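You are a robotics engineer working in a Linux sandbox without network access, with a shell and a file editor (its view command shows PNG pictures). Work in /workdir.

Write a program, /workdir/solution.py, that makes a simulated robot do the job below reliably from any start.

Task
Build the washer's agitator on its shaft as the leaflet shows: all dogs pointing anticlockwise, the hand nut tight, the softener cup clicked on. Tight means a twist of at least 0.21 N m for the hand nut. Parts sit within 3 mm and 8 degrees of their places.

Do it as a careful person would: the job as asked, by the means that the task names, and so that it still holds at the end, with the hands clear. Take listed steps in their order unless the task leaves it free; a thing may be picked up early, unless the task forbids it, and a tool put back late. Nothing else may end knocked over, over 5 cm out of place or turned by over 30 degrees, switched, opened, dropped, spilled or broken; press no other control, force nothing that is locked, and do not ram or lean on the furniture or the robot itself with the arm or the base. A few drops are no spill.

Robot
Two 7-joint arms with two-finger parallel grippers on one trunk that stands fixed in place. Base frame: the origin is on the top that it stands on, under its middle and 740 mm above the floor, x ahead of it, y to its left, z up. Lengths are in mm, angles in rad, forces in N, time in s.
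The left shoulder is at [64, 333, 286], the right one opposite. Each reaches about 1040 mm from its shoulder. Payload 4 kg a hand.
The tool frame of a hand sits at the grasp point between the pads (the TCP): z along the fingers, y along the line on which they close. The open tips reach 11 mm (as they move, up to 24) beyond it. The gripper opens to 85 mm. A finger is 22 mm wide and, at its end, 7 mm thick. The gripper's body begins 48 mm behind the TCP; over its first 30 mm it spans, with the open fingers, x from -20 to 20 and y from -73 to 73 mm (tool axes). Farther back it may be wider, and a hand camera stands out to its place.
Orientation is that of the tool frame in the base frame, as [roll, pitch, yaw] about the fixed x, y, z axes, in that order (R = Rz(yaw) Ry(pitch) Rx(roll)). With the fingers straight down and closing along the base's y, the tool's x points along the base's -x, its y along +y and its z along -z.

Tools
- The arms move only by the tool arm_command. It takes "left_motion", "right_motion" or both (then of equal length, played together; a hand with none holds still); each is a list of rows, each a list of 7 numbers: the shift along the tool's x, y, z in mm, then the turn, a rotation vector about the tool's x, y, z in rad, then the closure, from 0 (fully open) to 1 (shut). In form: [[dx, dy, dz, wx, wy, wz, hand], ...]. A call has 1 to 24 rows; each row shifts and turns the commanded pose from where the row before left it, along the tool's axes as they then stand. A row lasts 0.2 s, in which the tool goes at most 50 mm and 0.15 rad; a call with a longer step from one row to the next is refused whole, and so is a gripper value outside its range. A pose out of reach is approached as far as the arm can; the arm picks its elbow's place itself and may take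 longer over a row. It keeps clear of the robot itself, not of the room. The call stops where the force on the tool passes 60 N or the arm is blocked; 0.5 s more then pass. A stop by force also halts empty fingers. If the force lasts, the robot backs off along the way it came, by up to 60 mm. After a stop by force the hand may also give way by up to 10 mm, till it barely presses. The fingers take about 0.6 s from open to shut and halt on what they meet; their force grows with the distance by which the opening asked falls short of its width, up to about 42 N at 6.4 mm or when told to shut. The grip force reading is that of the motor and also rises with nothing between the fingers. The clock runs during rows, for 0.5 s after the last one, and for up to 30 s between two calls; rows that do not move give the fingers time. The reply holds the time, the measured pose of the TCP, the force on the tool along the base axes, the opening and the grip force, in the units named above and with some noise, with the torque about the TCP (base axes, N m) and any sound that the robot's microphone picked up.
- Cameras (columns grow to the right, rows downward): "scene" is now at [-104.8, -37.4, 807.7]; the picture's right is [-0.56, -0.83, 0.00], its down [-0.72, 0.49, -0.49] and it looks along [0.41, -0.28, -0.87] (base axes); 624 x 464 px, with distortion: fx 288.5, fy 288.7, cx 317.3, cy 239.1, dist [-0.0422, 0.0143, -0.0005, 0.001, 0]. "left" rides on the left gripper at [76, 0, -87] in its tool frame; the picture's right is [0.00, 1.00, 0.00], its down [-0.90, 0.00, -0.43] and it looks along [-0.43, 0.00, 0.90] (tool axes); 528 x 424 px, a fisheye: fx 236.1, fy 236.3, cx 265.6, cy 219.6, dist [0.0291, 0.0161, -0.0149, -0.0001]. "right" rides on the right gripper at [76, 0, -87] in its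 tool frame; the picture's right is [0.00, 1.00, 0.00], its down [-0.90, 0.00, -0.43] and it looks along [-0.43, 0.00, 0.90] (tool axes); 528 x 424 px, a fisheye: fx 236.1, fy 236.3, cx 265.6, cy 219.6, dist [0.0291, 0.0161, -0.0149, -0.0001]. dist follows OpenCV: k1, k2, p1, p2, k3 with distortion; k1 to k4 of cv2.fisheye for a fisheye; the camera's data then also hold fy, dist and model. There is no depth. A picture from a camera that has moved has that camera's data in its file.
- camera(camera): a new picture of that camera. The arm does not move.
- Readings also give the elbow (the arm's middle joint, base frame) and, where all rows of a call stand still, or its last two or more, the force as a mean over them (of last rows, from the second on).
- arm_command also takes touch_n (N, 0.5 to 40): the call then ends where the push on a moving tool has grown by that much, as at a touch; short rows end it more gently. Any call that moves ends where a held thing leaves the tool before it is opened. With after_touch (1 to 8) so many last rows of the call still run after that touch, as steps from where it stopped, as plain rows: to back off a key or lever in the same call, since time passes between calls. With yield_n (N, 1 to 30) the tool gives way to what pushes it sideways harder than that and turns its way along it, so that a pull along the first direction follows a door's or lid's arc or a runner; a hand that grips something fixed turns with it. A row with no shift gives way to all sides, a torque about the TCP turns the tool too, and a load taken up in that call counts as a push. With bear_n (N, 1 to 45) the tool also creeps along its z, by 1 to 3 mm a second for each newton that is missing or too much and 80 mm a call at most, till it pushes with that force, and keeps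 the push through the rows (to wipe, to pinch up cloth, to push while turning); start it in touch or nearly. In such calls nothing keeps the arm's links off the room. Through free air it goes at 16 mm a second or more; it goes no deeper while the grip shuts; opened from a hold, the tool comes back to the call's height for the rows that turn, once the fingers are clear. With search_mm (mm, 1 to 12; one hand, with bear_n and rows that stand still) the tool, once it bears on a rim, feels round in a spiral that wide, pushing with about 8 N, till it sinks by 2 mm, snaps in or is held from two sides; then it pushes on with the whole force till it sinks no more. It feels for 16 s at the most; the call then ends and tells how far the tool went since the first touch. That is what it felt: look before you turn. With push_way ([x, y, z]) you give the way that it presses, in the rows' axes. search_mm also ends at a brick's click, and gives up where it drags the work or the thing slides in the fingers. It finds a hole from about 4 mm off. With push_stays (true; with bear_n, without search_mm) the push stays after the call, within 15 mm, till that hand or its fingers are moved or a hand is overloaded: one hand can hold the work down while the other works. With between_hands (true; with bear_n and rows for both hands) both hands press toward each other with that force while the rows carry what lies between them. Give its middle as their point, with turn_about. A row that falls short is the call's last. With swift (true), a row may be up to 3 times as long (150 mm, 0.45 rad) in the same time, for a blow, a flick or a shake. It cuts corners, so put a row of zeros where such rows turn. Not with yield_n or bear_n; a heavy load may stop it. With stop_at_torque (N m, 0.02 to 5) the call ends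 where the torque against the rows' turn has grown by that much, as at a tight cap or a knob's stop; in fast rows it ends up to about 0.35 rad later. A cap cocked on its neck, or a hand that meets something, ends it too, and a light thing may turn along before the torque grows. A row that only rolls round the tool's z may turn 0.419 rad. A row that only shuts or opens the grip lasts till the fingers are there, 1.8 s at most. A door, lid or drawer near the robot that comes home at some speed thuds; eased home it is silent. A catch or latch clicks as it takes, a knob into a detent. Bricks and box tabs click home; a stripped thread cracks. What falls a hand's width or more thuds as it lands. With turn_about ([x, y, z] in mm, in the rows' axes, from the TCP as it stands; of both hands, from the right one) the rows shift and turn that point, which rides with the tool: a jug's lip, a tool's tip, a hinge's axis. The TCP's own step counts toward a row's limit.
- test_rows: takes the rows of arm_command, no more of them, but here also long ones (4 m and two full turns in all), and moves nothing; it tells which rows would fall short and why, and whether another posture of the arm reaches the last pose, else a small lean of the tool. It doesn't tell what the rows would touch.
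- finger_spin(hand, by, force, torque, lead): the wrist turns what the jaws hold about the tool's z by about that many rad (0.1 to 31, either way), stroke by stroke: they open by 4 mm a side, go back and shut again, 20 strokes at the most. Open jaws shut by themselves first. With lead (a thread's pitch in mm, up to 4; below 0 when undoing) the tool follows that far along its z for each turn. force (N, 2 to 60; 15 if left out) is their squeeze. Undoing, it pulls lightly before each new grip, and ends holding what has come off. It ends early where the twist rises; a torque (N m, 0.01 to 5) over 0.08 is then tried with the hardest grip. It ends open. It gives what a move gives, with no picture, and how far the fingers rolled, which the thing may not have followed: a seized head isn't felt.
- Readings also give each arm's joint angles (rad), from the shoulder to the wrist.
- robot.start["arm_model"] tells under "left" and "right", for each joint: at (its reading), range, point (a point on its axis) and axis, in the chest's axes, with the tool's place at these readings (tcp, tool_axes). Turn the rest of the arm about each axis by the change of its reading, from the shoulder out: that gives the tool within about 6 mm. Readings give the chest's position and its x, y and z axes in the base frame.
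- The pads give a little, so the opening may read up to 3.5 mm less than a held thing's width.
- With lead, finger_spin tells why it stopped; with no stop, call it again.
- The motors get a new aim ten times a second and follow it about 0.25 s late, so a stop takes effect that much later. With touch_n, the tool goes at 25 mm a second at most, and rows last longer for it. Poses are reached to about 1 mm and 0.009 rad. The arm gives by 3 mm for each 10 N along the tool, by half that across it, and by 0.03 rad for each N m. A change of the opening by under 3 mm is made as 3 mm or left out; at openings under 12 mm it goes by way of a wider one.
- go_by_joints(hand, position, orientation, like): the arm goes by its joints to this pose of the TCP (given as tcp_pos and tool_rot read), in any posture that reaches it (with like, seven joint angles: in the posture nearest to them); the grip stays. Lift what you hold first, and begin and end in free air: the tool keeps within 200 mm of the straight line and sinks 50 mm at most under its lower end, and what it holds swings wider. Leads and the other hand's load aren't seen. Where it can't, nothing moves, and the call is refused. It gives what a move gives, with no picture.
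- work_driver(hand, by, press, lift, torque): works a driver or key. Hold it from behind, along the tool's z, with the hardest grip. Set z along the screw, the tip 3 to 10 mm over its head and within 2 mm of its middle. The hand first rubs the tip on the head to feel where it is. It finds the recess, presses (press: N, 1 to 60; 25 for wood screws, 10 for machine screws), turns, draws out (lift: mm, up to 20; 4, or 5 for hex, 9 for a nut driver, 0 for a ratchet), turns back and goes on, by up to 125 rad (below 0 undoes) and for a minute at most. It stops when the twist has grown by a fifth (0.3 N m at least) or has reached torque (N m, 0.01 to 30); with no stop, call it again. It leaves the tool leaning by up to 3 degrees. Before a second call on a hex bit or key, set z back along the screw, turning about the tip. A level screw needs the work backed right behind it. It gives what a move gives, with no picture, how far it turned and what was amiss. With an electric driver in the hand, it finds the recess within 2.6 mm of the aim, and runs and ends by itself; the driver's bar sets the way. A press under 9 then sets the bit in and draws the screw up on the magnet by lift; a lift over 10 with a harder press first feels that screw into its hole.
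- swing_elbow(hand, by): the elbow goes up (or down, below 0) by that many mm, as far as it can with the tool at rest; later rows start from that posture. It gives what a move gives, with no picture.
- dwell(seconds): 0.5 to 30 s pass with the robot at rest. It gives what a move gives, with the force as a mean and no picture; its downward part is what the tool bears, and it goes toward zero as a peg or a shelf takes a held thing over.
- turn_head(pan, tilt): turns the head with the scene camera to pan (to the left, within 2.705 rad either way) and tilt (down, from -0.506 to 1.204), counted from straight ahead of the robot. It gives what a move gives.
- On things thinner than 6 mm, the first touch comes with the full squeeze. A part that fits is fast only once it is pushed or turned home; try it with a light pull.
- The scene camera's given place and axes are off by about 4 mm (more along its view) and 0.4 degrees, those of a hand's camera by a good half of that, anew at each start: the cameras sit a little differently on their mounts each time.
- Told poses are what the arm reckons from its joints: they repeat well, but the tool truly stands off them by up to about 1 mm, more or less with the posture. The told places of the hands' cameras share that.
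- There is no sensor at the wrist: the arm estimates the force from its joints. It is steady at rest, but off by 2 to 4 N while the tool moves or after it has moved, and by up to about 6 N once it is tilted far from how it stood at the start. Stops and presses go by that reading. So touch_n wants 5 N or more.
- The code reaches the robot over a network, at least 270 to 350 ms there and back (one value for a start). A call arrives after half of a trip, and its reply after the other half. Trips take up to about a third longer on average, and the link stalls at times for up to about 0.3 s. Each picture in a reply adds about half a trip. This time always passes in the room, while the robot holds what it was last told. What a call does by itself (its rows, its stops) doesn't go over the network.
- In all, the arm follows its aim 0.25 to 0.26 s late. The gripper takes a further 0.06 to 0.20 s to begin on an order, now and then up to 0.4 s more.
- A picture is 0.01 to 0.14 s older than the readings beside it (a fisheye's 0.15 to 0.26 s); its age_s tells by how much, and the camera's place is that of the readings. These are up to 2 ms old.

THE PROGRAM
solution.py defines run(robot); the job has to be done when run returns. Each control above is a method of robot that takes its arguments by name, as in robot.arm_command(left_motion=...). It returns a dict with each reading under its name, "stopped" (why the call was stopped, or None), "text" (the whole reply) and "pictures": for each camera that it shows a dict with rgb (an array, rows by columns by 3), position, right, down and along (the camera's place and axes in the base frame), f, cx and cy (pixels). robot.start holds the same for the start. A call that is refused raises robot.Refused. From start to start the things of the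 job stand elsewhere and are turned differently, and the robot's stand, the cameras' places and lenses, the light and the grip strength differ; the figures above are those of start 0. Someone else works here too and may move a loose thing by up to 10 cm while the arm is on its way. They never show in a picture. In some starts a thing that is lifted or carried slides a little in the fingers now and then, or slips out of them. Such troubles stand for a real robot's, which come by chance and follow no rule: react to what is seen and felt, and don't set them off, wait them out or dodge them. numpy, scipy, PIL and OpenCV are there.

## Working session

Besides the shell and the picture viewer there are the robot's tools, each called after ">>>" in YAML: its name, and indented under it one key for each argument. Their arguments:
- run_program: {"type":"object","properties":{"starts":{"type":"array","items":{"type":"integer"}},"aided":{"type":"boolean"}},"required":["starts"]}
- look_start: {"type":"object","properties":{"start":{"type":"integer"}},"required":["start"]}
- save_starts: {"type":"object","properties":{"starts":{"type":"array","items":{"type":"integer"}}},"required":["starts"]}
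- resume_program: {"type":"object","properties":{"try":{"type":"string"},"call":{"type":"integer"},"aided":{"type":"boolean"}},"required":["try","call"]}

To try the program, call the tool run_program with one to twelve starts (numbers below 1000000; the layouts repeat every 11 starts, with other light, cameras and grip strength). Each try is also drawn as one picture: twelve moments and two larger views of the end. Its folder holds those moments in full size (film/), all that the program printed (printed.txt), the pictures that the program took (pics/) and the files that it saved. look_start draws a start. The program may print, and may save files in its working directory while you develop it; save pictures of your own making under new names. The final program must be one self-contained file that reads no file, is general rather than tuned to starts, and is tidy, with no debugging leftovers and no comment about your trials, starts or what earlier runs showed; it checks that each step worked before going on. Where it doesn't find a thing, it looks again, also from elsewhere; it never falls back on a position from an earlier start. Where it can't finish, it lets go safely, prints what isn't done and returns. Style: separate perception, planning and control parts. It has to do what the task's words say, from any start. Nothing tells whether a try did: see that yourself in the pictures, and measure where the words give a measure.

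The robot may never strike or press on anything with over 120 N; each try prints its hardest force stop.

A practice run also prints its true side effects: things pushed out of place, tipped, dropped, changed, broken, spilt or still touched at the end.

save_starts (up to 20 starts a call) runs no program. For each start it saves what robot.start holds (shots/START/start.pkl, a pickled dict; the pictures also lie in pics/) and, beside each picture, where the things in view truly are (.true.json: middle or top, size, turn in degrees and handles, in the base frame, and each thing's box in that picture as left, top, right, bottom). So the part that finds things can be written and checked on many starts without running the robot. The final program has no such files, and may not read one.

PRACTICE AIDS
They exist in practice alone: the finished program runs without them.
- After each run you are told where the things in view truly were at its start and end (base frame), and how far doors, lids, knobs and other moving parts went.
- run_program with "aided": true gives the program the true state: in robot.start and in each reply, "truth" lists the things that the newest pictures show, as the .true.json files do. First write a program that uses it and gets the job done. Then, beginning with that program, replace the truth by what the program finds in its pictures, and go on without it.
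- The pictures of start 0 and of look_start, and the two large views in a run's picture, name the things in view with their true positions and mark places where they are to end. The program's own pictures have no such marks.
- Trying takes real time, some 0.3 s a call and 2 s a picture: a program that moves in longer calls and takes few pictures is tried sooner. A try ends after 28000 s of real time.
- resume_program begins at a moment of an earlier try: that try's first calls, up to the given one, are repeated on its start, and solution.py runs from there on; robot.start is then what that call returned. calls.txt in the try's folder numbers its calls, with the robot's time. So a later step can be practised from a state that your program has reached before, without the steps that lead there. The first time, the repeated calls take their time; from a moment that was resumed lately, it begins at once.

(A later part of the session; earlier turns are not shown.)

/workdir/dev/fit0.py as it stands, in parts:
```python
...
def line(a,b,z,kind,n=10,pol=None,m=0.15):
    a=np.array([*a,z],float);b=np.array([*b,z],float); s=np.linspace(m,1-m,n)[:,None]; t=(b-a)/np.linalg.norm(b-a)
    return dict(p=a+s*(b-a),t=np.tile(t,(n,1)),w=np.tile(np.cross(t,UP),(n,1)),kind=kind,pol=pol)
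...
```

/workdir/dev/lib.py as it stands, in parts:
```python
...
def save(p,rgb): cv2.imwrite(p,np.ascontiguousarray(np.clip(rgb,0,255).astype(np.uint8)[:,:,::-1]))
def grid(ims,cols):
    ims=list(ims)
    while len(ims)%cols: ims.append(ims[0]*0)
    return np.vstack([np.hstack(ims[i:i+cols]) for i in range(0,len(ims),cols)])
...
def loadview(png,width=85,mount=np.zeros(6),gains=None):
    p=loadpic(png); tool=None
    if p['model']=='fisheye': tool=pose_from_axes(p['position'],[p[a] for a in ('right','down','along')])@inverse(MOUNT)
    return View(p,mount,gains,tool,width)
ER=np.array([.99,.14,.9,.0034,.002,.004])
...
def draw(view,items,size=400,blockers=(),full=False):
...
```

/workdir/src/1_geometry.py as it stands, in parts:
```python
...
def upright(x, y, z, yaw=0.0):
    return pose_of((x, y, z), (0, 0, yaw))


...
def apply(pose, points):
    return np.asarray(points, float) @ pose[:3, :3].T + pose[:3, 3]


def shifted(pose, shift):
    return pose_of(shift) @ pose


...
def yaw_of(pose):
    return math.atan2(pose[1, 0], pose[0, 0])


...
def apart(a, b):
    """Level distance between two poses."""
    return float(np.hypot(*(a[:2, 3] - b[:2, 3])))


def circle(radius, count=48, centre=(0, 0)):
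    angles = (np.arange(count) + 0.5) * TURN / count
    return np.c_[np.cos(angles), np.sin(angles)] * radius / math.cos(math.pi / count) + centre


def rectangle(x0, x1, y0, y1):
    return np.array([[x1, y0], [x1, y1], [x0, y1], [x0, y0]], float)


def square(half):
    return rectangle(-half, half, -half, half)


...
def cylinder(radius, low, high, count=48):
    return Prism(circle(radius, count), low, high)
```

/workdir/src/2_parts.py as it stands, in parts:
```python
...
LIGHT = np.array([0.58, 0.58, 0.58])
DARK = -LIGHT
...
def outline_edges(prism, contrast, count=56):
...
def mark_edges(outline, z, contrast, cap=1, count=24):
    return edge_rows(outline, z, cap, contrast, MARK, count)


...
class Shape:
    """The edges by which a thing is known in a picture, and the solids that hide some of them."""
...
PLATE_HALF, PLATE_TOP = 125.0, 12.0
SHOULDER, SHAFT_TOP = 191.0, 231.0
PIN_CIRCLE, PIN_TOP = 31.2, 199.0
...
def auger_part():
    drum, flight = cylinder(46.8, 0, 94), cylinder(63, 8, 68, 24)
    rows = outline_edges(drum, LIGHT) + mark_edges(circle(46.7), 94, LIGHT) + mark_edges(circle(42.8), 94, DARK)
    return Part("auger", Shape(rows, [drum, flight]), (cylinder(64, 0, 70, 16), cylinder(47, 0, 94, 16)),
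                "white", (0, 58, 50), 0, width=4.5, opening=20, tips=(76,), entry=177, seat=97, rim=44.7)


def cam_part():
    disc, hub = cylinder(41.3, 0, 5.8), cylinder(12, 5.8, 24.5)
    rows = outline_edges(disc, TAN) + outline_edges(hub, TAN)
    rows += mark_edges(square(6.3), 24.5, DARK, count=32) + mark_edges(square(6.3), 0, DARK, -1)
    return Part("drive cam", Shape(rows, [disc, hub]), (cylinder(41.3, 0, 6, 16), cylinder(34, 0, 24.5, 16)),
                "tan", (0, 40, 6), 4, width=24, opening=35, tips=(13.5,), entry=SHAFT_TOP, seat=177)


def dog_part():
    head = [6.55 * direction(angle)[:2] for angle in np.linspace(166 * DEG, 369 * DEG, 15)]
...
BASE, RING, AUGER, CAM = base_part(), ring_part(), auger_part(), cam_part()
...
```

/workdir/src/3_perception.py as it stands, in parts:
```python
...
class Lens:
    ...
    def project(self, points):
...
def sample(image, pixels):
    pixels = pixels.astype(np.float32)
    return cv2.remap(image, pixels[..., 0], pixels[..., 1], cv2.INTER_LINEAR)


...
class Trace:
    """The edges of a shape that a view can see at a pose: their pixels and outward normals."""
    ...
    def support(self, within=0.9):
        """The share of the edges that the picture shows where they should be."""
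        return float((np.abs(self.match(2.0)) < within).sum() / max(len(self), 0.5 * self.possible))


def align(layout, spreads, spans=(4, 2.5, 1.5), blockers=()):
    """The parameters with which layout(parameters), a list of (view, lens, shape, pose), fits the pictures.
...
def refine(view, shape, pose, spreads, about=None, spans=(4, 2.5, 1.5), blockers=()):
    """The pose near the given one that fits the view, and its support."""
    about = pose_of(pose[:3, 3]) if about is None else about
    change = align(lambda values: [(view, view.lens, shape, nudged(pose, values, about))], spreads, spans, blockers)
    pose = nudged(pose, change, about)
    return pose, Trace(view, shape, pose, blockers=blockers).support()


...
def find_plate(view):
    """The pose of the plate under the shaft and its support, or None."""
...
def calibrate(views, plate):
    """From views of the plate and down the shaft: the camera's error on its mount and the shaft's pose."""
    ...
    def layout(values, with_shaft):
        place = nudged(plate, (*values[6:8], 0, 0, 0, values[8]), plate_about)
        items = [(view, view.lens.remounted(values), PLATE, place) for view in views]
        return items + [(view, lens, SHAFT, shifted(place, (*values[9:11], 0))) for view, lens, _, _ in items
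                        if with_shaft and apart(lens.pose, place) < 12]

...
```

View /workdir/tmp/a.png

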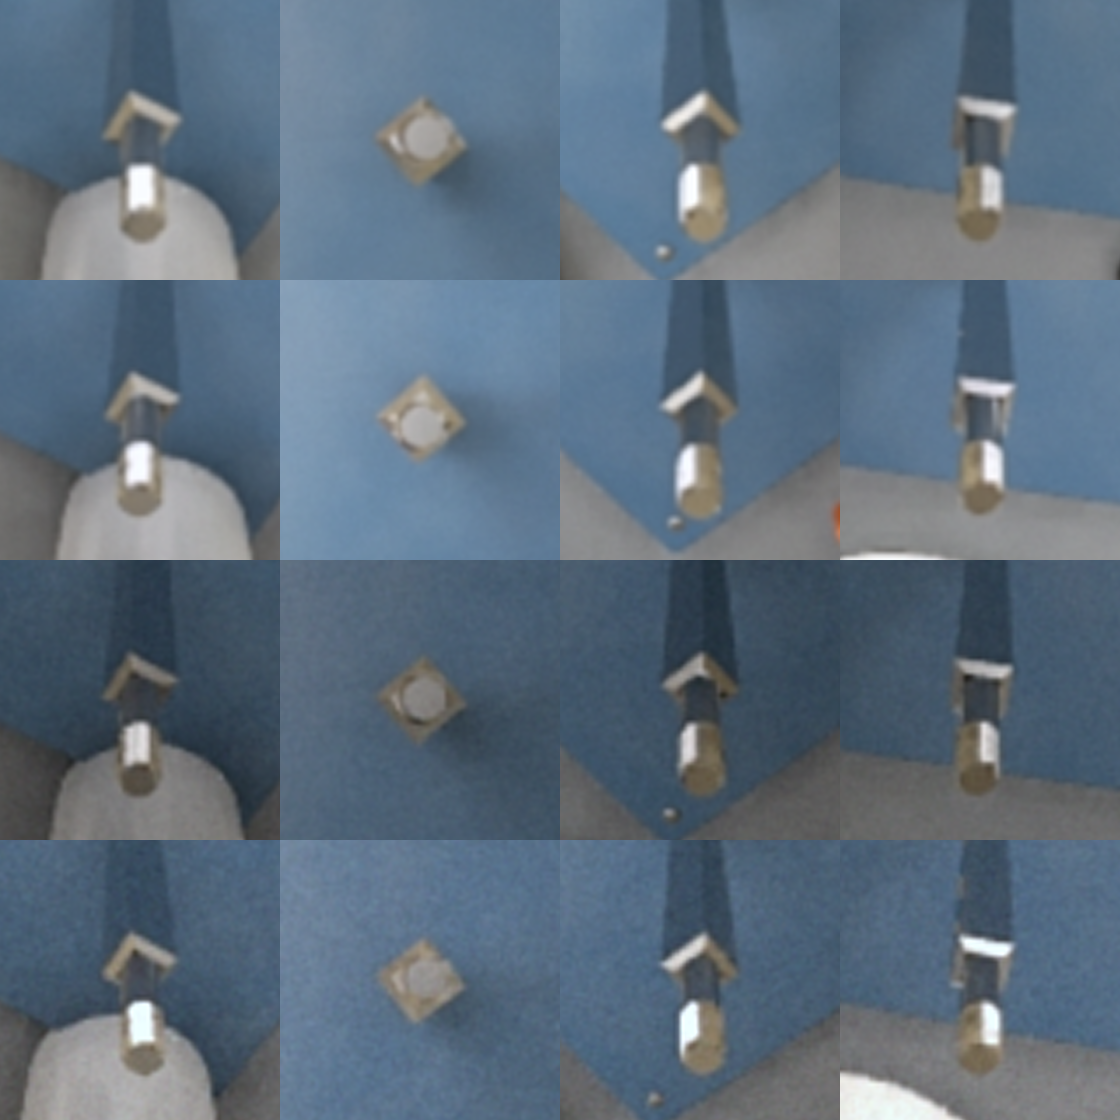

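```bash
cd /workdir/dev; cat > t8.py <<'E'
from lib import *
STUD=Shape(outline_edges(cylinder(4,221,231,24),-BLUE,24),[cylinder(4,221,231,24)])
ims=[]
for d in sorted(glob.glob('../runs/020_*')):
    fs=[f for f in sorted(glob.glob(d+'/pics/*_right.png')) if '000_' not in f]
    v0=loadview(fs[0]); pl=find_plate(v0); vs=[loadview(f,gains=v0.gains) for f in fs[:8]]
    m,sh,su=calibrate(vs,pl[0])
    vs=[loadview(f,85,m,v0.gains) for f in fs[3:8]]
    out=[]
    for shape in (SHAFT,STUD):
        val=align(lambda x:[(v,v.lens,shape,shifted(sh,x)) for v in vs[::2]],(2,2,3),(3,2,1.5,1.5))
        out.append((val.round(2).tolist(),[round(Trace(v,shape,shifted(sh,val)).support(),2) for v in vs]))
    val=[refine(v,SHAFT,sh,(2,2,0,0,0,0))[0][:2,3]-sh[:2,3] for v in vs[1::2]]
    print(d[-2:],out,np.round(val,2).tolist())
    if len(ims)<12: ims+=[draw(v,[(SHAFT,sh),(STUD,sh)],280) for v in (vs[0],vs[1],vs[2],vs[4])]
save('../tmp/a.png',grid(ims,4))
E
python3 t8.py
```

```text
11 [([0.16, -0.03, 2.68], [0.66, 0.84, 0.75, 1.0, 0.78]), ([0.31, -0.18, -1.23], [0.72, 0.17, 0.75, 0.12, 0.68])] [[-0.13, -0.07], [0.22, 0.1]]
12 [([0.08, 0.4, 3.01], [0.81, 1.0, 0.78, 1.0, 0.84]), ([0.37, 0.49, -1.24], [0.78, 0.12, 0.82, 0.17, 0.82])] [[-0.09, 0.01], [0.16, 0.03]]
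13 [([0.32, 0.06, 2.51], [0.62, 0.81, 0.69, 1.0, 0.69]), ([0.47, -0.02, -1.3], [0.72, 0.12, 0.75, 0.0, 0.78])] [[-0.14, -0.02], [0.17, -0.0]]
14 [([0.1, -0.05, 2.26], [0.78, 1.0, 0.78, 1.0, 0.81]), ([0.16, 0.04, -3.78], [0.72, 0.08, 0.82, 0.12, 0.82])] [[-0.02, -0.07], [-0.01, 0.03]]
16 [([0.04, 0.07, 1.96], [0.75, 1.0, 0.75, 1.0, 0.75]), ([0.13, 0.04, -4.15], [0.62, 0.0, 0.8, 0.0, 0.82])] [[-0.04, -0.15], [-0.03, 0.18]]
17 [([-0.06, -0.02, 2.48], [0.75, 1.0, 0.78, 1.0, 0.84]), ([-0.15, 0.1, -1.21], [0.8, 0.0, 0.75, 0.2, 0.72])] [[-0.04, -0.22], [0.01, 0.16]]
18 [([0.14, 0.06, 2.8], [0.72, 1.0, 0.78, 1.0, 0.59]), ([0.53, -0.02, -1.08], [0.68, 0.12, 0.65, 0.07, 0.72])] [[-0.06, -0.08], [0.28, 0.06]]
19 [([0.02, -0.07, 2.58], [0.75, 1.0, 0.75, 0.97, 0.81]), ([0.31, -0.12, -1.84], [0.72, 0.12, 0.75, 0.05, 0.8])] [[-0.11, -0.24], [0.03, 0.15]]
20 [([-0.14, 0.14, 1.83], [0.69, 0.97, 0.78, 0.69, 0.38]), ([0.09, 0.15, -1.44], [0.75, 0.0, 0.62, 0.17, 0.6])] [[-0.1, -0.1], [0.09, 0.83]]
21 [([0.16, 0.15, 2.93], [0.81, 0.97, 0.75, 1.0, 0.81]), ([0.36, 0.31, -0.87], [0.72, 0.0, 0.78, 0.04, 0.8])] [[-0.14, -0.11], [0.16, 0.05]]
```

View /workdir/tmp/a.png

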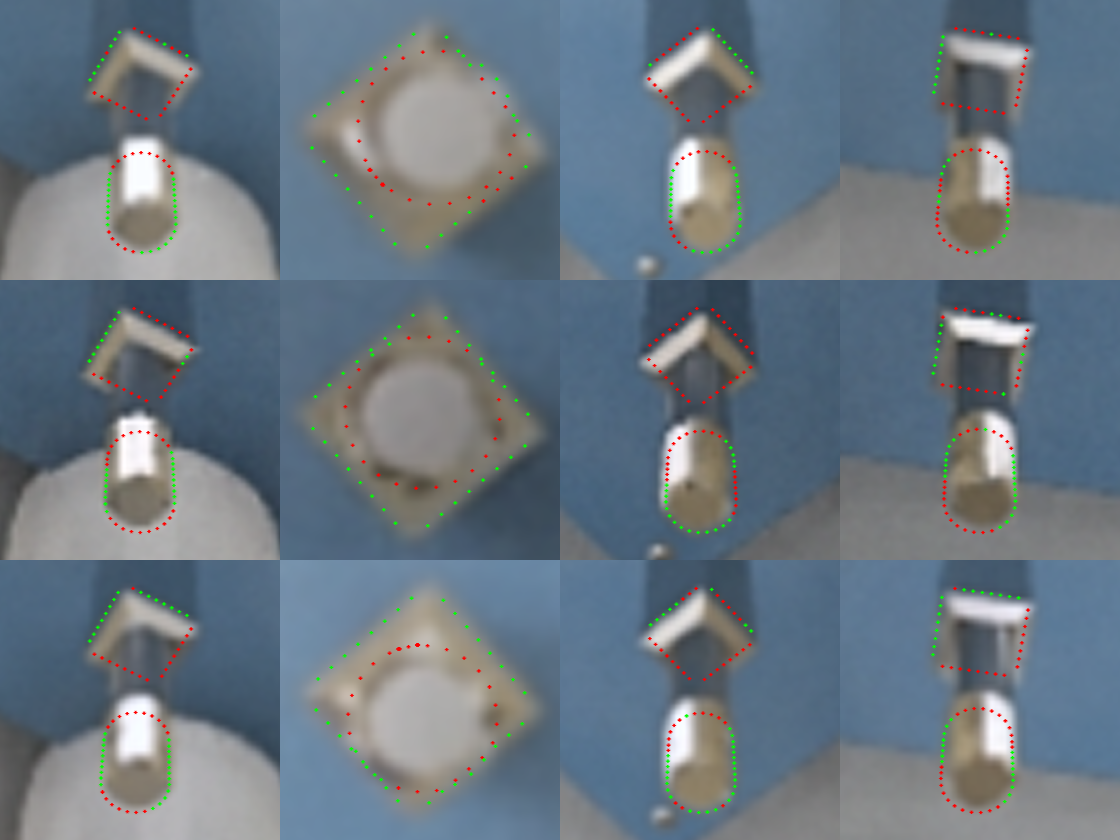

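```bash
cd /workdir/dev; ls ../runs/014_start0/pics | grep png | tr '\n' ' '; sed -n '/def run/,$p' ../runs/014_start0/solution.py; cat > t9.py <<'E'
from lib import *
fs=[f for f in sorted(glob.glob('../runs/014_start0/pics/*_right.png')) if '000_' not in f]
ims=[]
for f in fs[:12]:
    v=loadview(f,24,ER); print(f[-13:],v.tool[:3,3].round(),round(yaw_of(v.tool)/DEG))
    im=np.clip(v.rgb,0,255).astype(np.uint8)[110:410,115:415]; im=cv2.resize(im,(400,400),interpolation=cv2.INTER_CUBIC); cv2.putText(im,f[-13:-10],(2,14),0,.5,(255,255,0),1); ims.append(im)
save('../tmp/a.png',grid(ims,4))
E
python3 t9.py
```

```text
180_right.png 183_right.png 186_right.png 193_right.png 196_right.png 198_left.png 203_right.png 205_left.png 214_right.png 223_right.png 227_right.png 230_right.png 235_right.png 239_right.png 242_right.png 245_right.png 258_right.png 261_right.png 264_right.png 269_right.png 272_right.png 275_right.png 278_right.png def run(robot):
    L=A(robot,'left'); R=A(robot,'right')
    L.move([470,60,330],down(-130,-70))
    C=np.array([322.0,-45.5,0])
    R.joints([300,-80,300],down(6.7),[.8,0.1,0,1.7,0,1.4,0])
    R.grip(34); R.move(C+Z*80); R.go(C+Z*38); R.pic(); R.grip(0); R.pic()
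    R.dz(250); R.pic()
    R.joints([268,-212,290],down(0),[0.52,-0.2,0,1.9,0,1.4,0])
    L.move([390,-130,200],down(-148,-70))
    R.go(S+Z*280); R.pic()
    R.dz(-75,step=4,touch_n=8); R.pic(); L.pic()
    R.grip(34); R.dz(80,step=15); R.pic(); L.pic()
    R.go(S+Z*250-[76,0,0]); R.pic()
    L.move([470,60,330],down(-130,-70))
    for D,hd,ph in (((381.5,-220.25),-16,270),((408.7,-110.2),-2,0)):
        D=np.array([*D,0]); R.move([R.p[0],R.p[1],290]); R.move(D+Z*290,down(hd)); R.grip(24); R.move(D+Z*70); R.go(D+Z*35); R.pic(); R.grip(0); R.pic()
        R.dz(250); R.pic()
        P=S+31.2*np.array([math.cos(math.radians(ph)),math.sin(math.radians(ph)),0])
        R.move(P+Z*285,down((ph+90)%360)); R.go(P+Z*245); R.pic()
        R.dz(-35,step=2,touch_n=6); R.pic()
        R.grip(18); R.pic(); R.dz(50,step=10); R.pic()
180_right.png [323. -46.  38.] 7
183_right.png [323. -46.  38.] 7
186_right.png [323. -46. 289.] 7
193_right.png [ 202. -250.  280.] 0
196_right.png [ 202. -250.  232.] 0
203_right.png [ 203. -250.  312.] 0
214_right.png [ 127. -250.  251.] 0
223_right.png [ 382. -220.   35.] -16
227_right.png [ 383. -220.   35.] -16
230_right.png [ 382. -220.  286.] -16
235_right.png [ 203. -281.  245.] 0
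239_right.png [ 203. -281.  219.] 0
```

View /workdir/tmp/a.png

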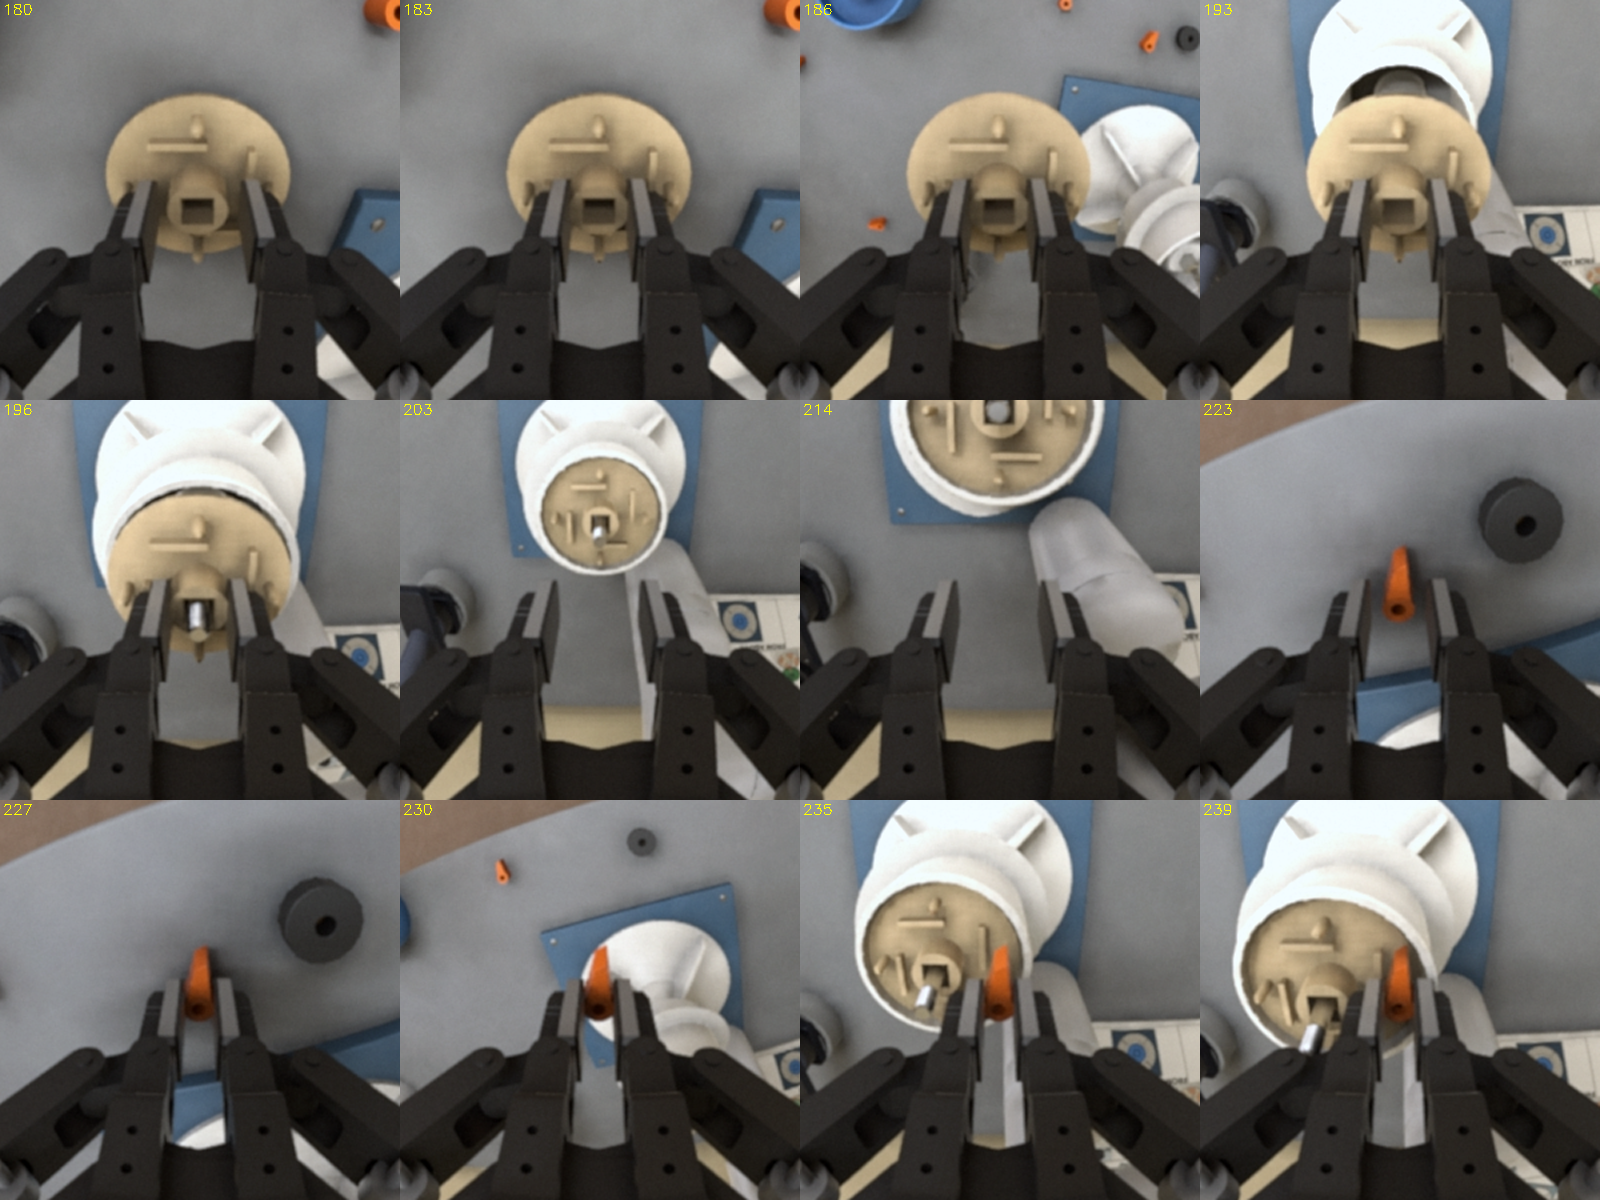

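```bash
cd /workdir/dev; cat > t10.py <<'E'
from lib import *
def ribs(x0,x1,y0,y1,z):
    rows=[]
    for k in range(4):
        rows+=mark_edges(apply(upright(0,0,0,k*TURN/4),np.c_[rectangle(x0,x1,y0,y1),np.zeros(4)])[:,:2],z,LIGHT,count=18)
    return rows
R='../runs/014_start0/pics/'
ims=[];items=[]
for n,w,p in (('180',34,upright(322.5,-45.7,0,7*DEG)),('203',34,upright(201.8,-250.2,177)),('214',34,upright(201.8,-250.2,177))):
    v=loadview(R+n+'_right.png',w,ER); p,su=refine(v,CAM.shape,p,(2,2,0,0,0,.05)); print(p[:3,3],yaw_of(p)/DEG,su); items.append((v,p))
    for z in (6,10):
        g=np.stack(np.meshgrid(np.arange(-45,45,.2),np.arange(45,-45,-.2)),-1); P=apply(p,np.dstack([g,np.full(g.shape[:2],z)]))
        im=np.clip(sample(v.rgb,v.lens.project(P))*1.1,0,255).astype(np.uint8)
        for t in range(-40,41,10): cv2.line(im,(int(225+t*5),0),(int(225+t*5),450),(0,0,255),1); cv2.line(im,(0,int(225+t*5)),(450,int(225+t*5)),(0,0,255),1)
        ims.append(im)
save('../tmp/a.png',grid(ims[::2]+ims[1::2],3))
E
python3 t10.py
```

```text
[322.43591322 -45.64103663   0.        ] 6.993311159172301 0.9253731343283582
[ 201.6781112  -250.58554639  177.        ] -0.006567137652548173 0.8625
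[ 201.55976735 -250.67535975  177.        ] -0.005038566759641151 0.8
```

View /workdir/tmp/a.png

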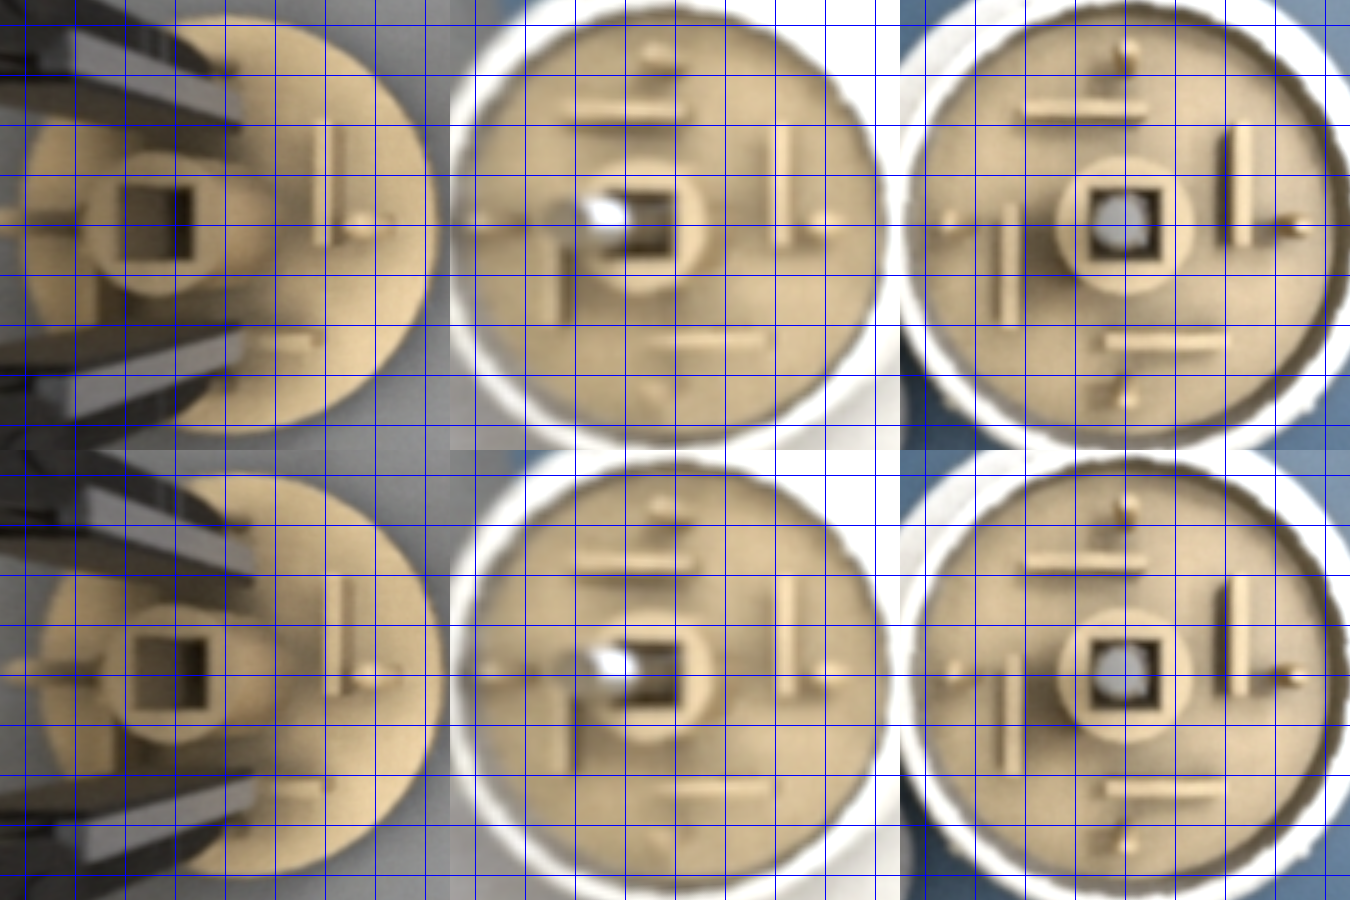

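```bash
cd /workdir; python3 - <<'E'
import re
p='src/2_parts.py'; s=open(p).read()
s=s.replace("SHOULDER, SHAFT_TOP = 191.0, 231.0","SHOULDER, SHAFT_TOP = 193.5, 231.0")
s=s.replace("""    rows += mark_edges(square(6.3), 24.5, DARK, count=32) + mark_edges(square(6.3), 0, DARK, -1)
""","""    rows += mark_edges(square(6.3), 24.5, DARK, count=32) + mark_edges(square(6.3), 0, DARK, -1)
    rib = rectangle(20.8, 24, -4, 19.6)
    for _ in range(4):
        rib = rib[:, ::-1] * (-1, 1)
        rows += mark_edges(rib, 10.8, LIGHT, count=14)
""")
s=s.replace("""    rows = outline_edges(drum, LIGHT) + mark_edges(circle(46.7), 94, LIGHT) + mark_edges(circle(42.8), 94, DARK)
""","""    rows = outline_edges(drum, LIGHT) + mark_edges(circle(46.7), 94, LIGHT) + mark_edges(circle(42.8), 94, DARK)
""")
open(p,'w').write(s)
p='src/3_perception.py'; s=open(p).read()
s=s.replace("if with_shaft and apart(lens.pose, place) < 12]","if with_shaft and apart(lens.pose, place) < 90]")
open(p,'w').write(s)
E
cd dev; cat > t10.py <<'E'
from lib import *
R='../runs/014_start0/pics/'
ims=[]
for n,w,p in (('180',34,upright(322.5,-45.7,0,7*DEG)),('203',34,upright(201.8,-250.2,177)),('214',34,upright(201.8,-250.2,177))):
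    v=loadview(R+n+'_right.png',w,ER)
    for dy in (-3,0,3):
        q,su=refine(v,CAM.shape,p@upright(0,0,0,dy*DEG),(2,2,0,0,0,.2)); print(q[:3,3].round(2),round(yaw_of(q)/DEG,2),round(su,2))
    ims.append(draw(v,[(CAM.shape,q)],500))
save('../tmp/a.png',grid(ims,3))
E
python3 t10.py
```

```text
[322.27 -45.7    0.  ] 7.48 0.83
[322.27 -45.7    0.  ] 7.51 0.82
[322.27 -45.7    0.  ] 7.54 0.82
[ 201.44 -250.5   177.  ] -0.09 0.89
[ 201.44 -250.5   177.  ] -0.07 0.9
[ 201.44 -250.5   177.  ] -0.05 0.89
[ 201.69 -250.63  177.  ] -0.43 0.85
[ 201.69 -250.63  177.  ] -0.39 0.85
[ 201.69 -250.63  177.  ] -0.38 0.84
```

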